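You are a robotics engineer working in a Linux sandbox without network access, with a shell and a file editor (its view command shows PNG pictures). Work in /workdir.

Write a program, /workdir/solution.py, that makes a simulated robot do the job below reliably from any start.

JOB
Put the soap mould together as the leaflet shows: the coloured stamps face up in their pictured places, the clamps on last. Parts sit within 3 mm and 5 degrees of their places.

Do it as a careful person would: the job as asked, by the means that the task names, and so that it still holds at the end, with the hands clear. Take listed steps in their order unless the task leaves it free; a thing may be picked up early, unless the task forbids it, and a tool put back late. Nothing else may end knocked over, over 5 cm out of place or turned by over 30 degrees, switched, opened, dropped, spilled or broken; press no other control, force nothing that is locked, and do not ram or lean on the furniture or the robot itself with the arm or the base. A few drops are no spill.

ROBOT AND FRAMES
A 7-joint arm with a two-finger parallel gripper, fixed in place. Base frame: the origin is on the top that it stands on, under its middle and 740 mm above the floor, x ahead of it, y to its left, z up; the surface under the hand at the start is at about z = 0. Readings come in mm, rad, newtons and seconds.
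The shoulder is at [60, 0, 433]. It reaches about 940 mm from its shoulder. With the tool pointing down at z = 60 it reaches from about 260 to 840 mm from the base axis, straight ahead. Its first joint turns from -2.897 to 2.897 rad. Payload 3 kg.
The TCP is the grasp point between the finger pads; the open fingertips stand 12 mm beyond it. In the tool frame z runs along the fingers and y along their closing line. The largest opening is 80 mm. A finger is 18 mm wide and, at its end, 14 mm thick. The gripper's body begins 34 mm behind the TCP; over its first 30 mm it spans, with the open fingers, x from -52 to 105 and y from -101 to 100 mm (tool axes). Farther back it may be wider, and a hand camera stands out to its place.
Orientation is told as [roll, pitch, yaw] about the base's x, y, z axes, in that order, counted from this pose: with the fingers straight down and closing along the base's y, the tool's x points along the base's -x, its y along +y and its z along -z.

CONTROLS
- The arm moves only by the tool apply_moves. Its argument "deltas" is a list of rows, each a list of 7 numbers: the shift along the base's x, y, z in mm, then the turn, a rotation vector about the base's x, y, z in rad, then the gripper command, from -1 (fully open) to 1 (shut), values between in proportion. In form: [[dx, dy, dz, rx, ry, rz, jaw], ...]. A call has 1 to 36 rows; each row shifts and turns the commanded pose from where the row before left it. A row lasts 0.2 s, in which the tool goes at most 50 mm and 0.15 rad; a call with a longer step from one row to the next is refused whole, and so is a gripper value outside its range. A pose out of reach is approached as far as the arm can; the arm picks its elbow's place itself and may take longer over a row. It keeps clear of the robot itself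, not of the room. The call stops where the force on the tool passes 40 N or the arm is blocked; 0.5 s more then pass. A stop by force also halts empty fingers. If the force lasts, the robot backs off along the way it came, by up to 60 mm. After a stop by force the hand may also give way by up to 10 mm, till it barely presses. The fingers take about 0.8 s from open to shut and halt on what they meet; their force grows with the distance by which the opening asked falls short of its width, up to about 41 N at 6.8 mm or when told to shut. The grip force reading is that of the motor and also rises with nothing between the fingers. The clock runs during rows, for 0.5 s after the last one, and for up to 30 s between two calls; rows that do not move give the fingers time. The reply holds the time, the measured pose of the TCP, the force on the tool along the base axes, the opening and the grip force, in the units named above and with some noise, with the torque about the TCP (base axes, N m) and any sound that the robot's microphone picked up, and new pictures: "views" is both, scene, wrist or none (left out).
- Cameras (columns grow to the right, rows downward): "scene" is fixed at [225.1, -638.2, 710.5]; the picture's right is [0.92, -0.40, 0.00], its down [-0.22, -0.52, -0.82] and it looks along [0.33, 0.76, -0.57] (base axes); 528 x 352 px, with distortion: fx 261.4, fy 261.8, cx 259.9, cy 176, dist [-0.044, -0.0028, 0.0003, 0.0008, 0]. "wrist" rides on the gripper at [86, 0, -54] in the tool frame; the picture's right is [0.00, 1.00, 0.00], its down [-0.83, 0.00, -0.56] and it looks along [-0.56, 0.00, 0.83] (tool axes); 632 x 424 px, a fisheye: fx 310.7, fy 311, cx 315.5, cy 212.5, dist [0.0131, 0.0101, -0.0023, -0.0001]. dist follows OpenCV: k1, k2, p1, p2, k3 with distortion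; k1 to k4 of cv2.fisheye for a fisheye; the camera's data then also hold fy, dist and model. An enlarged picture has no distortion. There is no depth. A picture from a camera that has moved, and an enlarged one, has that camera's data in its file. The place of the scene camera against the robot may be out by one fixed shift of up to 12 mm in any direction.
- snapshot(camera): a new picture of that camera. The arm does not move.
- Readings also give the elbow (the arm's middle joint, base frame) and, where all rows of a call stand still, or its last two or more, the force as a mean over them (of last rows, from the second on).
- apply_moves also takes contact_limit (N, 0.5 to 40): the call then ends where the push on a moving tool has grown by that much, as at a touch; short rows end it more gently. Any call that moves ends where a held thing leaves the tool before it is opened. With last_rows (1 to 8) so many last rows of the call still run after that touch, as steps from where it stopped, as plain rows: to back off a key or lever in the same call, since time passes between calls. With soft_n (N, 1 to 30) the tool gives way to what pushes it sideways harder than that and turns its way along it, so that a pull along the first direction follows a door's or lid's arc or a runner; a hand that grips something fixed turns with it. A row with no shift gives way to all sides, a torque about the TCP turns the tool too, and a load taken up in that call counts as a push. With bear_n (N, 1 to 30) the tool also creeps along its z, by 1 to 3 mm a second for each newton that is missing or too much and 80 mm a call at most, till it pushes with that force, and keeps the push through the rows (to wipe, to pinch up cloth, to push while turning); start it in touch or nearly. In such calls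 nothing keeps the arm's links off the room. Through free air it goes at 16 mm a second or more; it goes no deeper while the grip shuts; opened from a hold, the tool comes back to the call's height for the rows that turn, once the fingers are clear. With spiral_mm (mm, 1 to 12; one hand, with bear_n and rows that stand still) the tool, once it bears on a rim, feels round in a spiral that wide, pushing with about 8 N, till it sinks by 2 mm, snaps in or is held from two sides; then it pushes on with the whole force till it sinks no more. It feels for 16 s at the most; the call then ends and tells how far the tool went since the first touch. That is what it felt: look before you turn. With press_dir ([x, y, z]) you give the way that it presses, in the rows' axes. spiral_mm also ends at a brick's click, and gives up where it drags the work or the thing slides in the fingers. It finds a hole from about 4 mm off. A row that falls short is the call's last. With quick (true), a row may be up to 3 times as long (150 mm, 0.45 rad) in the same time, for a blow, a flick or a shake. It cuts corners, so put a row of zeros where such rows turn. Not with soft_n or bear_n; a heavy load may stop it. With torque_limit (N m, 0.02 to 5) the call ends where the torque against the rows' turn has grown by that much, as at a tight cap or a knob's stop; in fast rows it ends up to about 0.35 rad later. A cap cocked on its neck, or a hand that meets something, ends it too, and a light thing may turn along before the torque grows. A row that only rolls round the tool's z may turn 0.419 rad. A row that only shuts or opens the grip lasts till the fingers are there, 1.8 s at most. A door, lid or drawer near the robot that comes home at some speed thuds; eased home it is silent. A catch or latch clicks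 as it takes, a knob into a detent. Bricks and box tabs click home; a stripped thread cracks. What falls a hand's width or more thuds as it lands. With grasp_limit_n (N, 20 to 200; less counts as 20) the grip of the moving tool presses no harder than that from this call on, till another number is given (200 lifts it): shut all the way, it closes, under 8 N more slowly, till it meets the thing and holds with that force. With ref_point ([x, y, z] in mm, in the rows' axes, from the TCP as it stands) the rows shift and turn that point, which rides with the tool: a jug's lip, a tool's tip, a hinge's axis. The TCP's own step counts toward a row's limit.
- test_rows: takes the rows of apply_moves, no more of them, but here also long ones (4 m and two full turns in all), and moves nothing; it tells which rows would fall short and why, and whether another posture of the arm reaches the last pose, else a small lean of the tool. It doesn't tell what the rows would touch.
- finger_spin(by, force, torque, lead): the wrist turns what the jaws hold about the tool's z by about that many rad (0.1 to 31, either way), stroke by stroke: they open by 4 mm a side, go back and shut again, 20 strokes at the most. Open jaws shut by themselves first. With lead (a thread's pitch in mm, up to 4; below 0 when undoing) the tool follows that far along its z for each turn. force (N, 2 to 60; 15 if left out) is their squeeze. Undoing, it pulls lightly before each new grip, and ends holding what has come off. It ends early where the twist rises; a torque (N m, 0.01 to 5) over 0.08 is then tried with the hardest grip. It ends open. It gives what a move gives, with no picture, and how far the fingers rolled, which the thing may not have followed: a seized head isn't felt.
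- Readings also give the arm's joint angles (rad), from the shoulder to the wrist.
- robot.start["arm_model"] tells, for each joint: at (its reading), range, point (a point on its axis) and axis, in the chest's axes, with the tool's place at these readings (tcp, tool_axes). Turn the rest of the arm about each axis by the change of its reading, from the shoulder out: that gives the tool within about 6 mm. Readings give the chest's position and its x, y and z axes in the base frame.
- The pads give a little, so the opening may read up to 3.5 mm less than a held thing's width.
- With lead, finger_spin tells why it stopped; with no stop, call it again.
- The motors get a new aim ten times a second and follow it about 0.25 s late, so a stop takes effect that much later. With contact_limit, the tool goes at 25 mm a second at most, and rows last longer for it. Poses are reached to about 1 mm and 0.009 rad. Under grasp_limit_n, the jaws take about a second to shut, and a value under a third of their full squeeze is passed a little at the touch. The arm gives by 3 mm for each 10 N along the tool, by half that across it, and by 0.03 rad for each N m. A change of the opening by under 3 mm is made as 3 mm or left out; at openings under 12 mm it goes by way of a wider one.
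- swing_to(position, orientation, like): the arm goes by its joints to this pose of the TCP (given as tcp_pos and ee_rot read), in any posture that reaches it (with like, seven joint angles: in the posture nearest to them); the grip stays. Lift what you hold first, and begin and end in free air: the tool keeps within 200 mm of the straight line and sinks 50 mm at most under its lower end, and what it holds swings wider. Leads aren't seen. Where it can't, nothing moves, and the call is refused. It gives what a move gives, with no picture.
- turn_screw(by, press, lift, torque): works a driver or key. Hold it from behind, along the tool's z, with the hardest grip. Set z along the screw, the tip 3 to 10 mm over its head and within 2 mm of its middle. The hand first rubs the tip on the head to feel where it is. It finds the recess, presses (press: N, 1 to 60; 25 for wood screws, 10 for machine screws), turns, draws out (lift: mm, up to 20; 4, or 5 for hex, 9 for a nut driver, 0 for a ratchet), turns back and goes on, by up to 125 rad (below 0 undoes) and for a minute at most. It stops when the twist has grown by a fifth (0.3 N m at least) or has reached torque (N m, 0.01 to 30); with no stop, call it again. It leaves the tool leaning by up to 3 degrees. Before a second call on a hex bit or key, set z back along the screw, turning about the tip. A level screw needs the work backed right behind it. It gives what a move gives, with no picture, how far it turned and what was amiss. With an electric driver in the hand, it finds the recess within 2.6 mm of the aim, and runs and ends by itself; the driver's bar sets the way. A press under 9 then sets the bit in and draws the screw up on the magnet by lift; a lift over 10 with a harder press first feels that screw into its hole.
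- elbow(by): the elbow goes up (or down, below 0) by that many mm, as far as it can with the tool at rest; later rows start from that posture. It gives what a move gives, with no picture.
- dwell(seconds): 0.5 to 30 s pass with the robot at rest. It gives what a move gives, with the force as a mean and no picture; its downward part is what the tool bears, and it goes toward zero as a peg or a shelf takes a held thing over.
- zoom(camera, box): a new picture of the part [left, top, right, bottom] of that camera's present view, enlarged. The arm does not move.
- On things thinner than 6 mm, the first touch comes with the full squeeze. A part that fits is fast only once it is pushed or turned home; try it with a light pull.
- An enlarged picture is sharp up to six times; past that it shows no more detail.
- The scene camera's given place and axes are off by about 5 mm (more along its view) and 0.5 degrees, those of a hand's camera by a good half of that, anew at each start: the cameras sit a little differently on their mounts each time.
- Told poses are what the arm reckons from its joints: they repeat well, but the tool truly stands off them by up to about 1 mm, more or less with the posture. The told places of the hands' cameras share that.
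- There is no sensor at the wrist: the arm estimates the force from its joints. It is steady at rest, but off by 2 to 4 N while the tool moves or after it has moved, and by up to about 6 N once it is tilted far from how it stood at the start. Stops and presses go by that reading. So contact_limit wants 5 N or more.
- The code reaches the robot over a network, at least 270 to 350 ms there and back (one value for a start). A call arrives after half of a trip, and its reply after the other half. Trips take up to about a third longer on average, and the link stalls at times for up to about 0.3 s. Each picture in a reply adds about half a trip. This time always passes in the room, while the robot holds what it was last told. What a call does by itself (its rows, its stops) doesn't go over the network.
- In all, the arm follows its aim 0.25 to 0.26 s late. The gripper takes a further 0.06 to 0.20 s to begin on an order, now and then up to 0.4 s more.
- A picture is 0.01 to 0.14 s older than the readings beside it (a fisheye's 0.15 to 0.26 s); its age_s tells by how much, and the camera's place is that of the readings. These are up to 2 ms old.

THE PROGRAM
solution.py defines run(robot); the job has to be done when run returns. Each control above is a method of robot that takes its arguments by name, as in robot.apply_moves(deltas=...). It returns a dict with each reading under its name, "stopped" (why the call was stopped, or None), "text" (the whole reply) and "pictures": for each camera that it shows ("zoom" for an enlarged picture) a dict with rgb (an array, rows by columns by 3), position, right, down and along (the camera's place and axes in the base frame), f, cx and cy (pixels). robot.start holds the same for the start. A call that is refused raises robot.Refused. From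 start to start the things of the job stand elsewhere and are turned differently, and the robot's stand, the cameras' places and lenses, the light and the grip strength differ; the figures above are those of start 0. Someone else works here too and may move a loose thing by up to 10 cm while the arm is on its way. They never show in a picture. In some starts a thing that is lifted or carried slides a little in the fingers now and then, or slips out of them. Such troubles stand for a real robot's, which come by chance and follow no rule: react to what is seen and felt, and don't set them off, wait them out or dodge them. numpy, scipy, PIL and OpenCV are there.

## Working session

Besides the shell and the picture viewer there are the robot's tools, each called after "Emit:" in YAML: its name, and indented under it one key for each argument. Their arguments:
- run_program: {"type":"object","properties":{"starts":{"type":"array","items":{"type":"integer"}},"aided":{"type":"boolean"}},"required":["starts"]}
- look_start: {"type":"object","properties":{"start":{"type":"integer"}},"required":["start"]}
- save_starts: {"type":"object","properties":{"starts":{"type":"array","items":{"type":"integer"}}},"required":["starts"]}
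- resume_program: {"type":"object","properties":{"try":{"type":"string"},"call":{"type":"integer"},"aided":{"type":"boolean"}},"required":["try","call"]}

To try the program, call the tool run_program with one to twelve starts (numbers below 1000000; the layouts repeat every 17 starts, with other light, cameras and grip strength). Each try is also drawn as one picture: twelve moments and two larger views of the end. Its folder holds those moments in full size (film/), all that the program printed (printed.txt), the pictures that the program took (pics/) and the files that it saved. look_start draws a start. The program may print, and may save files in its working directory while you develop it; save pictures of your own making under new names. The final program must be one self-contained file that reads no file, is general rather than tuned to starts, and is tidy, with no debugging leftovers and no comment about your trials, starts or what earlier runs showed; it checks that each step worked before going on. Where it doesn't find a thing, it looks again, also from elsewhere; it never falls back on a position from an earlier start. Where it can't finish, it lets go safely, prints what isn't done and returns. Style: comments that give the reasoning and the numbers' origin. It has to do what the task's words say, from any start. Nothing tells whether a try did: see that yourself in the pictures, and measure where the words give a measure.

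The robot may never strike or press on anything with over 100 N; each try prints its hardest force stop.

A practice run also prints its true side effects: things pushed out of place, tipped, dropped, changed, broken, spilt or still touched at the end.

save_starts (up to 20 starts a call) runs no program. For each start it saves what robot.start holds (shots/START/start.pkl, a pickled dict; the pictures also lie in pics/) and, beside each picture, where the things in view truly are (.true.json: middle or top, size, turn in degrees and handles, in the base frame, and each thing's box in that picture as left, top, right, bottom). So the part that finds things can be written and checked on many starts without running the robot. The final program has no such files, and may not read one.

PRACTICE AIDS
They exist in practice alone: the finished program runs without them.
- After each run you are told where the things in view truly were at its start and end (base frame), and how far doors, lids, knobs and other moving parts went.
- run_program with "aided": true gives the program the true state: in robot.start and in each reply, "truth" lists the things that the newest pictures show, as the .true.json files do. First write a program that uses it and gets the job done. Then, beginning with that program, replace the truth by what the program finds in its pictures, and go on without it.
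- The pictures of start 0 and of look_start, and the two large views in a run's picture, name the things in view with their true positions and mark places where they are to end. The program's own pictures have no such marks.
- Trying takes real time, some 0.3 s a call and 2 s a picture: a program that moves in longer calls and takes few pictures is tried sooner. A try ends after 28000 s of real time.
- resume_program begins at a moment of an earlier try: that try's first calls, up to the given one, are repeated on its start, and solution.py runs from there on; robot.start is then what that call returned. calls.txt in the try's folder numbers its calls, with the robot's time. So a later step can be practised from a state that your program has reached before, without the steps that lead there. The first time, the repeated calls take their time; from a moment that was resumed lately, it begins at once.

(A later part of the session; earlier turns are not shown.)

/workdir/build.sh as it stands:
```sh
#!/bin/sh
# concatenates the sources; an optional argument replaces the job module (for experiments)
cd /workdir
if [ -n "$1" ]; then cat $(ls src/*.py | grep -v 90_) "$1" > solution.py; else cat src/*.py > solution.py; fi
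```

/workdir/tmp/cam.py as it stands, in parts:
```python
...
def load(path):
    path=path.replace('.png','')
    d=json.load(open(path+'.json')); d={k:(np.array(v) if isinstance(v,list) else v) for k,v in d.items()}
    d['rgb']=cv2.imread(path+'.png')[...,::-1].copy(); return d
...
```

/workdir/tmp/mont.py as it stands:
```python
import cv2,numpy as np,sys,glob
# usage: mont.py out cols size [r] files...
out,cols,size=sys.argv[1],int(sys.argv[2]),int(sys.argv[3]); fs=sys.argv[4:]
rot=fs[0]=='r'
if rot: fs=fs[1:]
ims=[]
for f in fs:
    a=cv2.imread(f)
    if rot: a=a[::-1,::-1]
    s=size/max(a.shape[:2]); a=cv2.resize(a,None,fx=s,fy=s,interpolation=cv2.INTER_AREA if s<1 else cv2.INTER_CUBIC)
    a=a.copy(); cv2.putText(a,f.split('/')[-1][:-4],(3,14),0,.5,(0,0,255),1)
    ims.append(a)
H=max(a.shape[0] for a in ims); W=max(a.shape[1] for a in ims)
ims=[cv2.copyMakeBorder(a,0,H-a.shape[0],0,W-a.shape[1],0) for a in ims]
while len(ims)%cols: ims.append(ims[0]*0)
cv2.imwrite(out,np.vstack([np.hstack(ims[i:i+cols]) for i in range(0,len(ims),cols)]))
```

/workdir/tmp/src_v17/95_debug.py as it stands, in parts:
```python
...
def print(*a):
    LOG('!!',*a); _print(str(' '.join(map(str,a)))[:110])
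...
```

Emit:
run_program:
  starts: [208,209,210,211,212,213,214,215,216,217,218,219]

```text
start 208: the program ran to its end; ended at 1125 s after 532 calls; force stops 0; side effects: none; picture: runs/072_start208/film.png
truly, at the start (base frame, mm): pink soap stamp middle [458.0, 260.0, 6.0], turned 46.0 degrees; orange soap stamp middle [464.0, 468.0, 6.0], turned -120.0 degrees; yellow soap stamp middle [362.0, -15.0, 6.0], turned -82.0 degrees; green soap stamp middle [207.0, 156.0, 6.0], turned -95.0 degrees; purple soap stamp middle [292.0, 157.0, 6.0], turned 55.0 degrees; blue soap stamp middle [199.0, 96.0, 6.0], turned -94.0 degrees; dark mould clamp middle [216.0, 766.0, 14.0], turned 109.0 degrees; dark mould clamp middle [350.0, 690.0, 20.0], turned -87.0 degrees; long divider middle [398.0, 692.0, 29.0], turned -87.0 degrees; mould side middle [446.0, 695.0, 33.0], turned -87.0 degrees; mould side middle [494.0, 697.0, 33.0], turned 93.0 degrees; short divider middle [374.0, 113.0, 29.0], turned -86.0 degrees; short divider middle [416.0, 116.0, 29.0], turned -86.0 degrees; mould end middle [632.0, 33.0, 23.0], turned 95.0 degrees; mould end middle [500.0, 122.0, 29.0], turned -86.0 degrees; soap mould base middle [285.0, 400.0, 12.0], turned -90.0 degrees
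truly, at the end (base frame, mm): pink soap stamp middle [326.0, 456.0, 26.0], turned -90.0 degrees; orange soap stamp middle [326.0, 400.0, 26.0], turned 90.0 degrees; yellow soap stamp middle [326.0, 344.0, 26.0], turned -90.0 degrees; green soap stamp middle [250.0, 456.0, 26.0], turned -90.0 degrees; purple soap stamp middle [250.0, 400.0, 26.0], turned -90.0 degrees; blue soap stamp middle [250.0, 344.0, 26.0], turned -90.0 degrees; dark mould clamp middle [287.0, 291.0, 62.0], turned 0.0 degrees; dark mould clamp middle [288.0, 509.0, 62.0], turned 0.0 degrees; long divider middle [288.0, 400.0, 47.0], turned -90.0 degrees; mould side middle [208.0, 400.0, 43.0], turned -90.0 degrees; mould side middle [368.0, 400.0, 43.0], turned 90.0 degrees; short divider middle [288.0, 428.0, 47.0], turned 0.0 degrees; short divider middle [288.0, 372.0, 47.0], turned 0.0 degrees; mould end middle [288.0, 488.0, 47.0], turned 180.0 degrees; mould end middle [288.0, 312.0, 47.0], turned 0.0 degrees; soap mould base middle [285.0, 400.0, 12.0], turned -90.0 degrees
end: the end does not sit in its place
The mould is together.

start 209: the program ran to its end; ended at 1195 s after 554 calls; force stops 0; side effects: none; picture: runs/072_start209/film.png
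truly, at the start (base frame, mm): pink soap stamp middle [265.0, -424.0, 6.0], turned 17.0 degrees; orange soap stamp middle [238.0, -209.0, 6.0], turned 148.0 degrees; yellow soap stamp middle [173.0, -264.0, 6.0], turned -128.0 degrees; green soap stamp middle [19.0, -277.0, 6.0], turned -66.0 degrees; purple soap stamp middle [199.0, -74.0, 6.0], turned -129.0 degrees; blue soap stamp middle [158.0, -132.0, 6.0], turned -112.0 degrees; dark mould clamp middle [467.0, 374.0, 14.0], turned 94.0 degrees; dark mould clamp middle [527.0, -164.0, 14.0], turned -118.0 degrees; long divider middle [666.0, 191.0, 29.0], turned -108.0 degrees; mould side middle [712.0, 176.0, 33.0], turned -108.0 degrees; mould side middle [757.0, 162.0, 33.0], turned 72.0 degrees; short divider middle [294.0, -272.0, 29.0], turned -135.0 degrees; short divider middle [323.0, -302.0, 29.0], turned -135.0 degrees; mould end middle [353.0, -332.0, 29.0], turned -135.0 degrees; mould end middle [465.0, -466.0, 23.0], turned -155.0 degrees; soap mould base middle [413.0, 11.0, 12.0], turned -135.0 degrees
truly, at the end (base frame, mm): pink soap stamp middle [482.0, 21.0, 26.0], turned 45.0 degrees; orange soap stamp middle [442.0, -18.0, 26.0], turned -135.0 degrees; yellow soap stamp middle [403.0, -58.0, 26.0], turned -135.0 degrees; green soap stamp middle [428.0, 75.0, 26.0], turned -135.0 degrees; purple soap stamp middle [389.0, 36.0, 26.0], turned -135.0 degrees; blue soap stamp middle [349.0, -4.0, 26.0], turned -135.0 degrees; dark mould clamp middle [492.0, 85.0, 62.0], turned 135.0 degrees; dark mould clamp middle [338.0, -69.0, 62.0], turned 135.0 degrees; long divider middle [415.0, 9.0, 47.0], turned -135.0 degrees; mould side middle [358.0, 65.0, 43.0], turned -135.0 degrees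; mould side middle [472.0, -48.0, 43.0], turned 45.0 degrees; short divider middle [395.0, -11.0, 47.0], turned -45.0 degrees; short divider middle [435.0, 29.0, 47.0], turned -45.0 degrees; mould end middle [353.0, -53.0, 47.0], turned -45.0 degrees; mould end middle [477.0, 71.0, 47.0], turned 135.0 degrees; soap mould base middle [413.0, 11.0, 12.0], turned -135.0 degrees
blue stamp: the blue stamp is not under the hand
The mould is together.

start 210: the program ran to its end; ended at 1343 s after 626 calls; force stops 0; side effects: none; picture: runs/072_start210/film.png
truly, at the start (base frame, mm): pink soap stamp middle [586.0, 86.0, 6.0], turned -14.0 degrees; orange soap stamp middle [204.0, 147.0, 6.0], turned -80.0 degrees; yellow soap stamp middle [240.0, 28.0, 6.0], turned 83.0 degrees; green soap stamp middle [263.0, -116.0, 6.0], turned 132.0 degrees; purple soap stamp middle [255.0, 89.0, 6.0], turned -86.0 degrees; blue soap stamp middle [386.0, 205.0, 6.0], turned -23.0 degrees; dark mould clamp middle [73.0, 585.0, 14.0], turned -31.0 degrees; dark mould clamp middle [445.0, 610.0, 14.0], turned 101.0 degrees; long divider middle [266.0, 656.0, 29.0], turned -74.0 degrees; mould side middle [312.0, 669.0, 33.0], turned -74.0 degrees; mould side middle [358.0, 682.0, 33.0], turned 106.0 degrees; short divider middle [352.0, 61.0, 29.0], turned -92.0 degrees; short divider middle [394.0, 59.0, 29.0], turned -92.0 degrees; mould end middle [450.0, 272.0, 23.0], turned 94.0 degrees; mould end middle [478.0, 56.0, 29.0], turned -92.0 degrees; leaflet middle [603.0, 434.0, 133.0], turned -90.0 degrees
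truly, at the end (base frame, mm): pink soap stamp middle [276.0, 406.0, 26.0], turned -90.0 degrees; orange soap stamp middle [276.0, 350.0, 26.0], turned -90.0 degrees; yellow soap stamp middle [276.0, 294.0, 26.0], turned -90.0 degrees; green soap stamp middle [200.0, 406.0, 26.0], turned -90.0 degrees; purple soap stamp middle [200.0, 350.0, 26.0], turned -90.0 degrees; blue soap stamp middle [200.0, 294.0, 26.0], turned 90.0 degrees; dark mould clamp middle [238.0, 459.0, 62.0], turned 0.0 degrees; dark mould clamp middle [238.0, 241.0, 62.0], turned 180.0 degrees; long divider middle [238.0, 350.0, 47.0], turned -90.0 degrees; mould side middle [158.0, 350.0, 43.0], turned -90.0 degrees; mould side middle [318.0, 350.0, 43.0], turned 90.0 degrees; short divider middle [238.0, 322.0, 47.0], turned 0.0 degrees; short divider middle [238.0, 378.0, 47.0], turned 0.0 degrees; mould end middle [237.0, 262.0, 47.0], turned 0.0 degrees; mould end middle [238.0, 438.0, 47.0], turned 180.0 degrees; soap mould base middle [235.0, 350.0, 12.0], turned -90.0 degrees
purple stamp: the purple stamp is not under the hand
purple stamp: the purple stamp is not where it was
The mould is together.

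start 211: the program ran to its end; ended at 1209 s after 562 calls; force stops 0; side effects: none; picture: runs/072_start211/film.png
truly, at the start (base frame, mm): pink soap stamp middle [479.0, -84.0, 6.0], turned -18.0 degrees; orange soap stamp middle [212.0, -21.0, 6.0], turned -129.0 degrees; yellow soap stamp middle [68.0, -163.0, 6.0], turned -56.0 degrees; green soap stamp middle [230.0, -346.0, 6.0], turned -6.0 degrees; purple soap stamp middle [558.0, -51.0, 6.0], turned 59.0 degrees; blue soap stamp middle [181.0, -71.0, 6.0], turned -134.0 degrees; dark mould clamp middle [440.0, 329.0, 14.0], turned 57.0 degrees; dark mould clamp middle [654.0, 281.0, 20.0], turned -150.0 degrees; long divider middle [678.0, 239.0, 29.0], turned -150.0 degrees; mould side middle [702.0, 198.0, 33.0], turned -150.0 degrees; mould side middle [725.0, 156.0, 33.0], turned 30.0 degrees; short divider middle [307.0, -169.0, 29.0], turned -132.0 degrees; short divider middle [338.0, -197.0, 29.0], turned -132.0 degrees; mould end middle [369.0, -226.0, 29.0], turned -132.0 degrees; mould end middle [481.0, -351.0, 23.0], turned -14.0 degrees; slotted rest middle [353.0, -211.0, 10.0], turned -132.0 degrees
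truly, at the end (base frame, mm): pink soap stamp middle [482.0, 92.0, 26.0], turned 45.0 degrees; orange soap stamp middle [442.0, 53.0, 26.0], turned -135.0 degrees; yellow soap stamp middle [403.0, 13.0, 26.0], turned -135.0 degrees; green soap stamp middle [429.0, 146.0, 26.0], turned -135.0 degrees; purple soap stamp middle [389.0, 106.0, 26.0], turned -135.0 degrees; blue soap stamp middle [349.0, 67.0, 26.0], turned 45.0 degrees; dark mould clamp middle [492.0, 156.0, 62.0], turned 135.0 degrees; dark mould clamp middle [338.0, 2.0, 62.0], turned -45.0 degrees; long divider middle [415.0, 79.0, 47.0], turned -135.0 degrees; mould side middle [359.0, 136.0, 43.0], turned -135.0 degrees; mould side middle [472.0, 23.0, 43.0], turned 45.0 degrees; short divider middle [396.0, 60.0, 47.0], turned -45.0 degrees; short divider middle [435.0, 99.0, 47.0], turned -45.0 degrees; mould end middle [353.0, 17.0, 47.0], turned -45.0 degrees; mould end middle [478.0, 142.0, 47.0], turned 135.0 degrees; soap mould base middle [413.0, 82.0, 12.0], turned -135.0 degrees
green stamp: the green stamp is not under the hand
green stamp: the green stamp is not where it was
The mould is together.

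start 212: the program ran to its end; ended at 1181 s after 550 calls; force stops 0; side effects: none; picture: runs/072_start212/film.png
truly, at the start (base frame, mm): pink soap stamp middle [176.0, -506.0, 6.0], turned 72.0 degrees; orange soap stamp middle [437.0, -212.0, 6.0], turned -55.0 degrees; yellow soap stamp middle [135.0, -216.0, 6.0], turned -146.0 degrees; green soap stamp middle [23.0, -290.0, 6.0], turned 88.0 degrees; purple soap stamp middle [379.0, -300.0, 6.0], turned -19.0 degrees; blue soap stamp middle [246.0, -236.0, 6.0], turned 40.0 degrees; dark mould clamp middle [507.0, 327.0, 14.0], turned 9.0 degrees; dark mould clamp middle [623.0, 189.0, 19.0], turned 57.0 degrees; long divider middle [631.0, 113.0, 29.0], turned -122.0 degrees; mould side middle [671.0, 87.0, 33.0], turned -122.0 degrees; mould side middle [712.0, 61.0, 33.0], turned 58.0 degrees; short divider middle [223.0, -343.0, 29.0], turned -135.0 degrees; short divider middle [253.0, -373.0, 29.0], turned -135.0 degrees; mould end middle [410.0, -529.0, 23.0], turned -111.0 degrees; mould end middle [312.0, -432.0, 29.0], turned -135.0 degrees; leaflet middle [616.0, -297.0, 133.0], turned -137.0 degrees
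truly, at the end (base frame, mm): pink soap stamp middle [411.0, -49.0, 26.0], turned 45.0 degrees; orange soap stamp middle [372.0, -88.0, 26.0], turned -135.0 degrees; yellow soap stamp middle [332.0, -128.0, 26.0], turned -135.0 degrees; green soap stamp middle [358.0, 4.0, 26.0], turned -135.0 degrees; purple soap stamp middle [318.0, -35.0, 26.0], turned -135.0 degrees; blue soap stamp middle [279.0, -74.0, 26.0], turned 45.0 degrees; dark mould clamp middle [422.0, 15.0, 62.0], turned -45.0 degrees; dark mould clamp middle [268.0, -139.0, 62.0], turned 135.0 degrees; long divider middle [345.0, -62.0, 47.0], turned -135.0 degrees; mould side middle [288.0, -5.0, 43.0], turned -135.0 degrees; mould side middle [401.0, -118.0, 43.0], turned 45.0 degrees; short divider middle [365.0, -42.0, 47.0], turned 135.0 degrees; short divider middle [325.0, -82.0, 47.0], turned -45.0 degrees; mould end middle [283.0, -124.0, 47.0], turned -45.0 degrees; mould end middle [407.0, 0.0, 47.0], turned 135.0 degrees; soap mould base middle [343.0, -59.0, 12.0], turned -135.0 degrees
pink stamp: the pink stamp is not under the hand
pink stamp: the pink stamp is not where it was
The mould is together.

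start 213: the program ran to its end; ended at 1297 s after 587 calls; force stops 0; side effects: none; picture: runs/072_start213/film.png
truly, at the start (base frame, mm): pink soap stamp middle [238.0, -127.0, 6.0], turned -153.0 degrees; orange soap stamp middle [263.0, 12.0, 6.0], turned -167.0 degrees; yellow soap stamp middle [527.0, -283.0, 6.0], turned -101.0 degrees; green soap stamp middle [188.0, -187.0, 6.0], turned -82.0 degrees; purple soap stamp middle [350.0, -39.0, 6.0], turned -132.0 degrees; blue soap stamp middle [492.0, -161.0, 6.0], turned 37.0 degrees; dark mould clamp middle [588.0, 461.0, 14.0], turned -137.0 degrees; dark mould clamp middle [689.0, 270.0, 20.0], turned -110.0 degrees; long divider middle [734.0, 254.0, 29.0], turned -110.0 degrees; mould side middle [779.0, 237.0, 33.0], turned -110.0 degrees; mould side middle [824.0, 221.0, 33.0], turned 70.0 degrees; short divider middle [329.0, -166.0, 29.0], turned -135.0 degrees; short divider middle [359.0, -196.0, 29.0], turned -135.0 degrees; mould end middle [584.0, 2.0, 23.0], turned 68.0 degrees; mould end middle [418.0, -255.0, 29.0], turned -135.0 degrees; slotted rest middle [373.0, -211.0, 10.0], turned -135.0 degrees
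truly, at the end (base frame, mm): pink soap stamp middle [517.0, 128.0, 26.0], turned -135.0 degrees; orange soap stamp middle [478.0, 88.0, 26.0], turned 45.0 degrees; yellow soap stamp middle [438.0, 48.0, 26.0], turned -135.0 degrees; green soap stamp middle [464.0, 181.0, 26.0], turned -135.0 degrees; purple soap stamp middle [424.0, 142.0, 26.0], turned -135.0 degrees; blue soap stamp middle [384.0, 102.0, 26.0], turned 45.0 degrees; dark mould clamp middle [528.0, 192.0, 62.0], turned -45.0 degrees; dark mould clamp middle [373.0, 38.0, 62.0], turned -45.0 degrees; long divider middle [450.0, 115.0, 47.0], turned -135.0 degrees; mould side middle [507.0, 58.0, 43.0], turned 45.0 degrees; mould side middle [394.0, 171.0, 43.0], turned -135.0 degrees; short divider middle [431.0, 95.0, 47.0], turned -45.0 degrees; short divider middle [471.0, 135.0, 47.0], turned -45.0 degrees; mould end middle [388.0, 53.0, 47.0], turned -45.0 degrees; mould end middle [513.0, 177.0, 47.0], turned 135.0 degrees; soap mould base middle [448.0, 117.0, 12.0], turned -135.0 degrees
The mould is together.

start 214: the program ran to its end; ended at 1227 s after 525 calls; force stops 0; side effects: none; picture: runs/072_start214/film.png
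truly, at the start (base frame, mm): pink soap stamp middle [320.0, -188.0, 6.0], turned -108.0 degrees; orange soap stamp middle [198.0, -108.0, 6.0], turned -82.0 degrees; yellow soap stamp middle [500.0, -347.0, 6.0], turned 164.0 degrees; green soap stamp middle [110.0, -261.0, 6.0], turned -54.0 degrees; purple soap stamp middle [440.0, 223.0, 6.0], turned 76.0 degrees; blue soap stamp middle [213.0, -222.0, 6.0], turned -86.0 degrees; dark mould clamp middle [123.0, 445.0, 14.0], turned -87.0 degrees; dark mould clamp middle [509.0, 267.0, 14.0], turned 95.0 degrees; long divider middle [353.0, 441.0, 29.0], turned -84.0 degrees; mould side middle [401.0, 446.0, 33.0], turned -84.0 degrees; mould side middle [448.0, 452.0, 33.0], turned 96.0 degrees; short divider middle [406.0, -182.0, 29.0], turned -90.0 degrees; short divider middle [448.0, -182.0, 29.0], turned -90.0 degrees; mould end middle [314.0, -399.0, 23.0], turned 143.0 degrees; mould end middle [472.0, 18.0, 23.0], turned -62.0 degrees; leaflet middle [653.0, 131.0, 133.0], turned -90.0 degrees
truly, at the end (base frame, mm): pink soap stamp middle [326.0, 156.0, 26.0], turned -89.0 degrees; orange soap stamp middle [326.0, 100.0, 26.0], turned 90.0 degrees; yellow soap stamp middle [326.0, 44.0, 26.0], turned -90.0 degrees; green soap stamp middle [250.0, 156.0, 26.0], turned -90.0 degrees; purple soap stamp middle [250.0, 100.0, 26.0], turned -90.0 degrees; blue soap stamp middle [250.0, 44.0, 26.0], turned -90.0 degrees; dark mould clamp middle [288.0, 209.0, 62.0], turned 0.0 degrees; dark mould clamp middle [288.0, -9.0, 62.0], turned -180.0 degrees; long divider middle [288.0, 100.0, 47.0], turned -90.0 degrees; mould side middle [208.0, 100.0, 43.0], turned -90.0 degrees; mould side middle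 [368.0, 100.0, 43.0], turned 90.0 degrees; short divider middle [287.0, 72.0, 47.0], turned 0.0 degrees; short divider middle [287.0, 128.0, 47.0], turned 180.0 degrees; mould end middle [287.0, 12.0, 47.0], turned 0.0 degrees; mould end middle [287.0, 188.0, 47.0], turned 180.0 degrees; soap mould base middle [285.0, 100.0, 12.0], turned -90.0 degrees
The mould is together.

start 215: the program ran to its end; ended at 1370 s after 613 calls; force stops 0; side effects: none; picture: runs/072_start215/film.png
truly, at the start (base frame, mm): pink soap stamp middle [485.0, 54.0, 6.0], turned 113.0 degrees; orange soap stamp middle [295.0, -251.0, 6.0], turned 169.0 degrees; yellow soap stamp middle [631.0, -50.0, 6.0], turned 84.0 degrees; green soap stamp middle [219.0, -191.0, 6.0], turned -73.0 degrees; purple soap stamp middle [267.0, -24.0, 6.0], turned -57.0 degrees; blue soap stamp middle [454.0, -224.0, 6.0], turned -138.0 degrees; dark mould clamp middle [184.0, 524.0, 14.0], turned 64.0 degrees; dark mould clamp middle [351.0, 526.0, 20.0], turned -77.0 degrees; long divider middle [398.0, 537.0, 29.0], turned -77.0 degrees; mould side middle [444.0, 548.0, 33.0], turned -77.0 degrees; mould side middle [491.0, 559.0, 33.0], turned 103.0 degrees; short divider middle [412.0, -92.0, 29.0], turned -89.0 degrees; short divider middle [454.0, -91.0, 29.0], turned -89.0 degrees; mould end middle [496.0, -91.0, 29.0], turned -89.0 degrees; mould end middle [538.0, -90.0, 29.0], turned -89.0 degrees; slotted rest middle [475.0, -91.0, 10.0], turned -89.0 degrees
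truly, at the end (base frame, mm): pink soap stamp middle [326.0, 256.0, 26.0], turned -90.0 degrees; orange soap stamp middle [326.0, 200.0, 26.0], turned -90.0 degrees; yellow soap stamp middle [326.0, 144.0, 26.0], turned -90.0 degrees; green soap stamp middle [250.0, 256.0, 26.0], turned -90.0 degrees; purple soap stamp middle [250.0, 200.0, 26.0], turned -90.0 degrees; blue soap stamp middle [250.0, 144.0, 26.0], turned -90.0 degrees; dark mould clamp middle [288.0, 309.0, 62.0], turned -180.0 degrees; dark mould clamp middle [287.0, 91.0, 62.0], turned 0.0 degrees; long divider middle [287.0, 200.0, 47.0], turned -90.0 degrees; mould side middle [208.0, 200.0, 43.0], turned -90.0 degrees; mould side middle [368.0, 200.0, 43.0], turned 90.0 degrees; short divider middle [288.0, 172.0, 47.0], turned -180.0 degrees; short divider middle [288.0, 228.0, 47.0], turned 0.0 degrees; mould end middle [288.0, 112.0, 47.0], turned 0.0 degrees; mould end middle [288.0, 288.0, 47.0], turned -180.0 degrees; soap mould base middle [284.0, 200.0, 12.0], turned -90.0 degrees
yellow stamp: the yellow stamp slipped out
purple stamp: the purple stamp slipped out
short divider: the short divider is not where it was
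The mould is together.

start 216: the program ran to its end; ended at 1085 s after 499 calls; force stops 0; side effects: none; picture: runs/072_start216/film.png
truly, at the start (base frame, mm): pink soap stamp middle [324.0, -33.0, 6.0], turned 42.0 degrees; orange soap stamp middle [168.0, -215.0, 6.0], turned -57.0 degrees; yellow soap stamp middle [433.0, -421.0, 6.0], turned 117.0 degrees; green soap stamp middle [310.0, -368.0, 6.0], turned 12.0 degrees; purple soap stamp middle [571.0, -81.0, 6.0], turned -63.0 degrees; blue soap stamp middle [228.0, 49.0, 6.0], turned -135.0 degrees; dark mould clamp middle [747.0, 401.0, 20.0], turned 43.0 degrees; dark mould clamp middle [739.0, 329.0, 20.0], turned -138.0 degrees; long divider middle [772.0, 293.0, 29.0], turned -138.0 degrees; mould side middle [804.0, 258.0, 33.0], turned -138.0 degrees; mould side middle [836.0, 222.0, 33.0], turned 42.0 degrees; short divider middle [376.0, -184.0, 29.0], turned -147.0 degrees; short divider middle [398.0, -219.0, 29.0], turned -147.0 degrees; mould end middle [421.0, -254.0, 29.0], turned -147.0 degrees; mould end middle [444.0, -290.0, 29.0], turned -147.0 degrees; soap mould base middle [484.0, 82.0, 12.0], turned -135.0 degrees
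truly, at the end (base frame, mm): pink soap stamp middle [553.0, 92.0, 26.0], turned 45.0 degrees; orange soap stamp middle [513.0, 52.0, 26.0], turned -135.0 degrees; yellow soap stamp middle [474.0, 13.0, 26.0], turned -135.0 degrees; green soap stamp middle [499.0, 146.0, 26.0], turned -135.0 degrees; purple soap stamp middle [459.0, 106.0, 26.0], turned -135.0 degrees; blue soap stamp middle [420.0, 67.0, 26.0], turned 45.0 degrees; dark mould clamp middle [408.0, 2.0, 62.0], turned 135.0 degrees; dark mould clamp middle [563.0, 156.0, 62.0], turned 135.0 degrees; long divider middle [486.0, 79.0, 47.0], turned -135.0 degrees; mould side middle [429.0, 136.0, 43.0], turned -135.0 degrees; mould side middle [542.0, 22.0, 43.0], turned 45.0 degrees; short divider middle [466.0, 60.0, 47.0], turned 135.0 degrees; short divider middle [506.0, 99.0, 47.0], turned 135.0 degrees; mould end middle [548.0, 142.0, 47.0], turned 135.0 degrees; mould end middle [424.0, 18.0, 47.0], turned -45.0 degrees; soap mould base middle [484.0, 82.0, 12.0], turned -135.0 degrees
The mould is together.

start 217: the program ran to its end; ended at 1334 s after 594 calls; force stops 1, the hardest at 40 N; side effects: none; picture: runs/072_start217/film.png
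truly, at the start (base frame, mm): pink soap stamp middle [261.0, -51.0, 6.0], turned 9.0 degrees; orange soap stamp middle [358.0, -139.0, 6.0], turned -129.0 degrees; yellow soap stamp middle [495.0, -344.0, 6.0], turned 38.0 degrees; green soap stamp middle [97.0, -300.0, 6.0], turned 79.0 degrees; purple soap stamp middle [388.0, -334.0, 6.0], turned -55.0 degrees; blue soap stamp middle [113.0, -197.0, 6.0], turned 14.0 degrees; dark mould clamp middle [696.0, 100.0, 14.0], turned -65.0 degrees; dark mould clamp middle [750.0, -337.0, 14.0], turned -170.0 degrees; long divider middle [903.0, -147.0, 29.0], turned 165.0 degrees; mould side middle [890.0, -194.0, 33.0], turned 165.0 degrees; mould side middle [877.0, -240.0, 33.0], turned -15.0 degrees; short divider middle [252.0, -243.0, 29.0], turned 178.0 degrees; short divider middle [250.0, -285.0, 29.0], turned 178.0 degrees; mould end middle [249.0, -327.0, 29.0], turned 178.0 degrees; mould end middle [208.0, -494.0, 23.0], turned -137.0 degrees; soap mould base middle [550.0, -135.0, 12.0], turned 180.0 degrees
truly, at the end (base frame, mm): pink soap stamp middle [606.0, -176.0, 26.0], turned 0.0 degrees; orange soap stamp middle [550.0, -176.0, 26.0], turned 0.0 degrees; yellow soap stamp middle [494.0, -176.0, 26.0], turned 180.0 degrees; green soap stamp middle [606.0, -100.0, 26.0], turned 180.0 degrees; purple soap stamp middle [550.0, -100.0, 26.0], turned 180.0 degrees; blue soap stamp middle [494.0, -100.0, 26.0], turned 0.0 degrees; dark mould clamp middle [658.0, -138.0, 62.0], turned 90.0 degrees; dark mould clamp middle [440.0, -138.0, 62.0], turned -90.0 degrees; long divider middle [550.0, -138.0, 47.0], turned -180.0 degrees; mould side middle [550.0, -58.0, 43.0], turned 180.0 degrees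; mould side middle [550.0, -218.0, 43.0], turned 0.0 degrees; short divider middle [522.0, -138.0, 47.0], turned 90.0 degrees; short divider middle [578.0, -138.0, 47.0], turned 90.0 degrees; mould end middle [462.0, -138.0, 47.0], turned -90.0 degrees; mould end middle [638.0, -138.0, 47.0], turned 90.0 degrees; soap mould base middle [550.0, -135.0, 12.0], turned 180.0 degrees
The mould is together.

start 218: the program ran to its end; ended at 1312 s after 587 calls; force stops 0; side effects: none; picture: runs/072_start218/film.png
truly, at the start (base frame, mm): pink soap stamp middle [332.0, -37.0, 6.0], turned -177.0 degrees; orange soap stamp middle [264.0, 11.0, 6.0], turned -103.0 degrees; yellow soap stamp middle [396.0, -196.0, 6.0], turned -150.0 degrees; green soap stamp middle [289.0, -171.0, 6.0], turned -104.0 degrees; purple soap stamp middle [461.0, 111.0, 6.0], turned 79.0 degrees; blue soap stamp middle [450.0, 289.0, 6.0], turned -87.0 degrees; dark mould clamp middle [87.0, 396.0, 14.0], turned 63.0 degrees; dark mould clamp middle [290.0, 572.0, 20.0], turned -101.0 degrees; long divider middle [374.0, 502.0, 29.0], turned -101.0 degrees; mould side middle [421.0, 493.0, 33.0], turned -101.0 degrees; mould side middle [468.0, 483.0, 33.0], turned 79.0 degrees; short divider middle [410.0, -60.0, 29.0], turned -94.0 degrees; short divider middle [452.0, -63.0, 29.0], turned -94.0 degrees; mould end middle [494.0, -66.0, 29.0], turned -94.0 degrees; mould end middle [614.0, -174.0, 23.0], turned -169.0 degrees; soap mould base middle [285.0, 200.0, 12.0], turned -90.0 degrees
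truly, at the end (base frame, mm): pink soap stamp middle [326.0, 256.0, 26.0], turned 90.0 degrees; orange soap stamp middle [326.0, 200.0, 26.0], turned -90.0 degrees; yellow soap stamp middle [326.0, 144.0, 26.0], turned -90.0 degrees; green soap stamp middle [250.0, 256.0, 26.0], turned -90.0 degrees; purple soap stamp middle [250.0, 200.0, 26.0], turned -90.0 degrees; blue soap stamp middle [250.0, 144.0, 26.0], turned -90.0 degrees; dark mould clamp middle [288.0, 309.0, 62.0], turned -180.0 degrees; dark mould clamp middle [287.0, 91.0, 62.0], turned 0.0 degrees; long divider middle [288.0, 200.0, 47.0], turned -90.0 degrees; mould side middle [208.0, 200.0, 43.0], turned -90.0 degrees; mould side middle [368.0, 200.0, 43.0], turned 90.0 degrees; short divider middle [288.0, 172.0, 47.0], turned -180.0 degrees; short divider middle [288.0, 228.0, 47.0], turned 0.0 degrees; mould end middle [287.0, 112.0, 47.0], turned 0.0 degrees; mould end middle [288.0, 288.0, 47.0], turned -180.0 degrees; soap mould base middle [284.0, 200.0, 12.0], turned -90.0 degrees
pink stamp: the pink stamp slipped out
purple stamp: the purple stamp slipped out
The mould is together.

start 219: the program ran to its end; ended at 1693 s after 749 calls; force stops 0; side effects: none; picture: runs/072_start219/film.png
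truly, at the start (base frame, mm): pink soap stamp middle [487.0, -234.0, 6.0], turned -176.0 degrees; orange soap stamp middle [183.0, -43.0, 6.0], turned -120.0 degrees; yellow soap stamp middle [217.0, -142.0, 6.0], turned -91.0 degrees; green soap stamp middle [152.0, -221.0, 6.0], turned -122.0 degrees; purple soap stamp middle [345.0, -215.0, 6.0], turned 161.0 degrees; blue soap stamp middle [318.0, -77.0, 6.0], turned -68.0 degrees; dark mould clamp middle [168.0, 394.0, 14.0], turned -165.0 degrees; dark mould clamp middle [496.0, 537.0, 14.0], turned 101.0 degrees; long divider middle [313.0, 552.0, 29.0], turned -105.0 degrees; mould side middle [360.0, 540.0, 33.0], turned -105.0 degrees; mould side middle [406.0, 528.0, 33.0], turned 75.0 degrees; short divider middle [411.0, -61.0, 29.0], turned -92.0 degrees; short divider middle [453.0, -63.0, 29.0], turned -92.0 degrees; mould end middle [438.0, 176.0, 23.0], turned -84.0 degrees; mould end middle [506.0, 135.0, 23.0], turned -97.0 degrees; soap mould base middle [285.0, 200.0, 12.0], turned -90.0 degrees
truly, at the end (base frame, mm): pink soap stamp middle [326.0, 256.0, 26.0], turned 90.0 degrees; orange soap stamp middle [326.0, 200.0, 26.0], turned 90.0 degrees; yellow soap stamp middle [326.0, 144.0, 26.0], turned -90.0 degrees; green soap stamp middle [250.0, 256.0, 26.0], turned -90.0 degrees; purple soap stamp middle [250.0, 200.0, 26.0], turned -90.0 degrees; blue soap stamp middle [250.0, 144.0, 26.0], turned -90.0 degrees; dark mould clamp middle [288.0, 309.0, 62.0], turned 0.0 degrees; dark mould clamp middle [287.0, 91.0, 62.0], turned 0.0 degrees; long divider middle [288.0, 200.0, 47.0], turned 90.0 degrees; mould side middle [368.0, 200.0, 43.0], turned 90.0 degrees; mould side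 middle [208.0, 200.0, 43.0], turned -90.0 degrees; short divider middle [287.0, 172.0, 47.0], turned 0.0 degrees; short divider middle [288.0, 228.0, 47.0], turned -180.0 degrees; mould end middle [288.0, 288.0, 47.0], turned -180.0 degrees; mould end middle [287.0, 112.0, 47.0], turned 0.0 degrees; soap mould base middle [284.0, 200.0, 12.0], turned -90.0 degrees
orange stamp: the orange stamp is not under the hand
orange stamp: the orange stamp is not where it was
yellow stamp: the yellow stamp slipped out
yellow stamp: the yellow stamp slipped out
blue stamp: the blue stamp slipped out
clamp: the clamp slipped out
clamp: the clamp has slid too far in the fingers
The mould is together.
```

```bash
cd /workdir; cat > tmp/faces.py <<'E'
import cv2,glob,sys,os,numpy as np
num=lambda f:int(os.path.basename(f).split('_')[0]); ims=[]
for r in sorted(glob.glob(f'/workdir/runs/{sys.argv[1]}_*')):
    z=max(map(num,glob.glob(r+'/pics/*zoom.png')))
    ws=sorted([f for f in glob.glob(r+'/pics/*wrist.png') if num(f)>z],key=num)[5:7]
    a=cv2.resize(cv2.imread(ws[int(sys.argv[2]) if len(sys.argv)>2 else 0])[45:265,205:425],None,fx=1.7,fy=1.7,interpolation=cv2.INTER_CUBIC)
    cv2.putText(a,r[-3:],(3,18),0,.7,(0,0,255),2); ims.append(a)
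while len(ims)%4: ims.append(ims[0]*0)
cv2.imwrite('/workdir/tmp/end2.png',np.vstack([np.hstack(ims[i:i+4]) for i in range(0,len(ims),4)]))
E
python3 tmp/faces.py 072; grep -v "s \(swing_to\|snapshot\|apply_moves\|zoom\)$" runs/072_start217/calls.txt | cut -c1-170 | head; ls runs/072_start217
```

```text
calls.txt
film
film.png
pics
printed.txt
solution.py
```

View /workdir/tmp/end2.png

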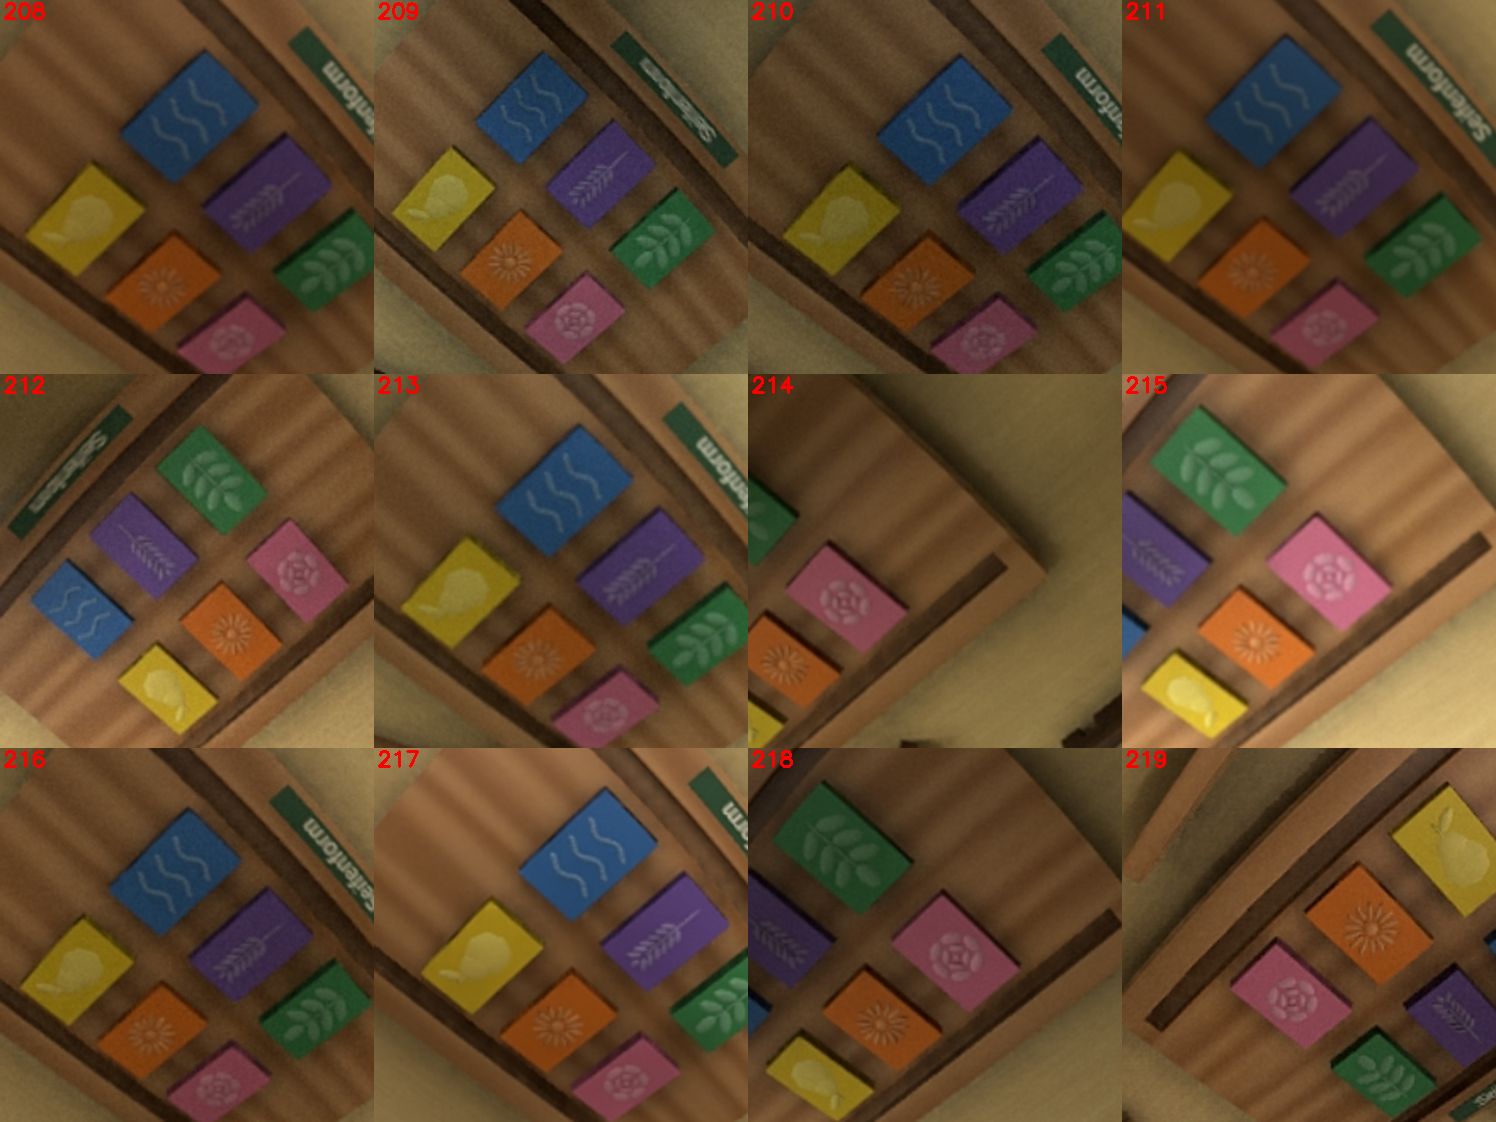

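```bash
cd /workdir && sed -i 's/\[45:265,205:425\],None,fx=1.7,fy=1.7/[25:305,175:455],None,fx=1.35,fy=1.35/; s/{sys.argv\[1\]}_\*/{sys.argv[1]}*/' tmp/faces.py && python3 tmp/faces.py '072_start21[4589]' 1 && ./build.sh
```

```text
(no output)
```

View /workdir/tmp/end2.png

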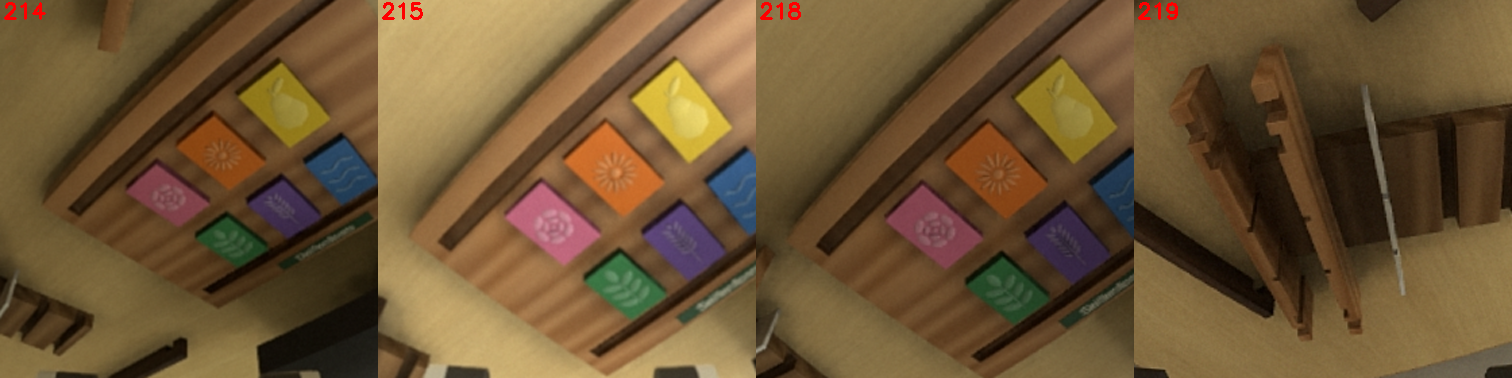

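```bash
cd /workdir && P=runs/072_start219/pics; z=$(ls $P/*zoom.png | tail -1); f=$(ls $P/*.png | grep -A6 "$z" | tail -2); python3 tmp/mont.py tmp/a.png 2 632 $f; python3 tmp/mont.py tmp/b.png 7 150 $P/*zoom.png; python3 - <<'E'
import cv2,numpy as np
a=cv2.imread('/workdir/tmp/a.png');b=cv2.imread('/workdir/tmp/b.png')
b=cv2.copyMakeBorder(b,0,0,0,a.shape[1]-b.shape[1],0);cv2.imwrite('/workdir/tmp/a.png',np.vstack([a,b]))
E
```

```text
(no output)
```

View /workdir/tmp/a.png

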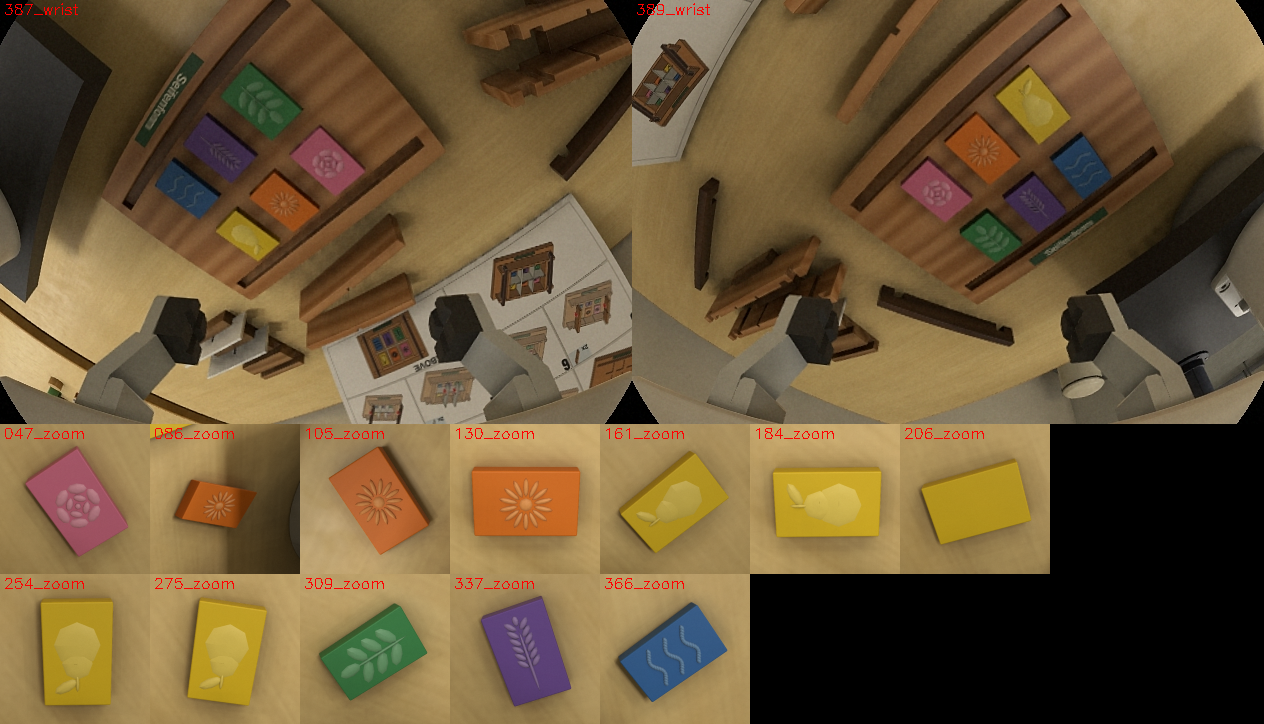

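Emit:
run_program:
  starts: [217]
  aided: true

```text
start 217: the program ran to its end; ended at 1322 s after 589 calls; force stops 0; side effects: none; picture: runs/073_start217/film.png
truly, at the start (base frame, mm): pink soap stamp middle [261.0, -51.0, 6.0], turned 9.0 degrees; orange soap stamp middle [358.0, -139.0, 6.0], turned -129.0 degrees; yellow soap stamp middle [495.0, -344.0, 6.0], turned 38.0 degrees; green soap stamp middle [97.0, -300.0, 6.0], turned 79.0 degrees; purple soap stamp middle [388.0, -334.0, 6.0], turned -55.0 degrees; blue soap stamp middle [113.0, -197.0, 6.0], turned 14.0 degrees; dark mould clamp middle [696.0, 100.0, 14.0], turned -65.0 degrees; dark mould clamp middle [750.0, -337.0, 14.0], turned -170.0 degrees; long divider middle [903.0, -147.0, 29.0], turned 165.0 degrees; mould side middle [890.0, -194.0, 33.0], turned 165.0 degrees; mould side middle [877.0, -240.0, 33.0], turned -15.0 degrees; short divider middle [252.0, -243.0, 29.0], turned 178.0 degrees; short divider middle [250.0, -285.0, 29.0], turned 178.0 degrees; mould end middle [249.0, -327.0, 29.0], turned 178.0 degrees; mould end middle [208.0, -494.0, 23.0], turned -137.0 degrees; soap mould base middle [550.0, -135.0, 12.0], turned 180.0 degrees
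truly, at the end (base frame, mm): pink soap stamp middle [606.0, -176.0, 26.0], turned 0.0 degrees; orange soap stamp middle [550.0, -176.0, 26.0], turned -180.0 degrees; yellow soap stamp middle [494.0, -177.0, 26.0], turned -180.0 degrees; green soap stamp middle [606.0, -101.0, 26.0], turned 180.0 degrees; purple soap stamp middle [550.0, -100.0, 26.0], turned 180.0 degrees; blue soap stamp middle [494.0, -100.0, 26.0], turned 0.0 degrees; dark mould clamp middle [658.0, -138.0, 62.0], turned 90.0 degrees; dark mould clamp middle [440.0, -138.0, 62.0], turned 90.0 degrees; long divider middle [550.0, -138.0, 47.0], turned 180.0 degrees; mould side middle [550.0, -58.0, 43.0], turned 180.0 degrees; mould side middle [549.0, -218.0, 43.0], turned 0.0 degrees; short divider middle [522.0, -138.0, 47.0], turned -90.0 degrees; short divider middle [578.0, -138.0, 47.0], turned -90.0 degrees; mould end middle [462.0, -138.0, 47.0], turned -90.0 degrees; mould end middle [638.0, -138.0, 47.0], turned 90.0 degrees; soap mould base middle [550.0, -135.0, 12.0], turned 180.0 degrees
The mould is together.
```

```bash
cd /workdir && cp tmp/solution_v17.py solution.py && python3 - <<'E'
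import difflib,glob,json,os,numpy as np
def L(r): return [(int(l.split()[0]),float(l.split()[1]),l.split()[3]) for l in open(f'runs/{r}/calls.txt') if l[0].isdigit()]
a,b=L('072_start217'),L('073_start217')
def segs(r,c):
    js=sorted(glob.glob(f'runs/{r}/pics/*.json'))
    js=[j for j in js if 'true' not in j and not os.path.basename(j).startswith('000')]
    out=[];k=0;cur=''
    t0=0
    for n,t,w in c:
        if w in('snapshot','zoom'):
            p=json.load(open(js[k]))['position']; out.append((n,cur,round(t-t0,1),np.round(p).astype(int).tolist(),os.path.basename(js[k])[:3])); k+=1; cur=''; t0=t
        else: cur+=w[0]
    return out
A,B=segs('072_start217',a),segs('073_start217',b)
print(len(A),len(B))
for op,i,j,k,l in difflib.SequenceMatcher(None,[x[1] for x in A],[x[1] for x in B],autojunk=False).get_opcodes():
    if op!='equal': print(op,A[i:j],'|',B[k:l])
E
grep -o "try.*" runs/073_start217/log.txt | grep -v None | cut -c1-140
```

```text
169 169
replace [(242, 'aaaaaasssss', 24.3, [-116, -451, 197], '280')] | [(238, 'aaaaass', 17.5, [-139, -345, 197], '277')]
replace [(270, 'aaaaass', 14.6, [463, -219, 229], '311')] | [(265, 'aaaaas', 13.5, [462, -218, 229], '306')]
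```

```bash
cd /workdir; cat > solution.py <<'E'
def run(robot):
    s=robot.start; print(s.get('stopped'),s.get('tcp_pos'),s.get('ft_force'),s.get('width'))
E
grep -o "^\(\[[a-z0-9]*\]\)*[a-z ]* t=[0-9]*" runs/073_start217/log.txt | tr '\n' ';'; grep "plan" runs/073_start217/log.txt | cut -c1-70
```

```text
pink stamp t=49;orange stamp t=175;yellow stamp t=226;green stamp t=291;purple stamp t=348;blue stamp t=404;side t=471;side t=605;end t=740;end t=809;long divider t=875;short divider t=975;short divider t=1044;clamp t=1120;clamp t=1190;  plan 7.7 aside [0.  2.1 9.9] lean 20 bite 10
  plan 3.2 seat [ 0.   0.  11.5] lean 1 bite 6
  plan 3.2 seat [ 0.   0.  11.5] lean 0 bite 6
  plan 3.2 seat [ 0.   0.  11.5] lean 0 bite 6
  plan 3.2 seat [ 0.   0.  11.5] lean 0 bite 6
  plan 3.9 seat [ 0.   0.  11.5] lean 1 bite 6
  plan 4.6 seat [-2.1  0.  13.9] lean 20 bite 6
  plan 4.1 aside [-37.1   0.   21.4] lean 20 bite 20
  plan 1.0 seat [ 0.  0. 19.] lean 1 bite 20
  plan 4.1 aside [37.1  0.  21.4] lean 20 bite 20
  plan 1.0 seat [ 0.  0. 19.] lean 0 bite 20
  plan 1.3 seat [-1.   0.  16.4] lean 10 bite 20
  plan 1.8 seat [ 1.   0.  26.4] lean 10 bite 10
  plan 4.0 aside [ 3.   0.  17.9] lean 30 bite 20
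  plan 1.6 seat [20.  0. 15.] lean 0 bite 20
  plan 1.7 seat [20.  0. 15.] lean 0 bite 20
  plan 2.5 seat [21.   0.  17.4] lean 10 bite 10
  plan 11.4 aside [-52.9   0.   18.4] lean 20 bite 10
  plan 2.5 seat [-21.    0.   17.4] lean 9 bite 10
```

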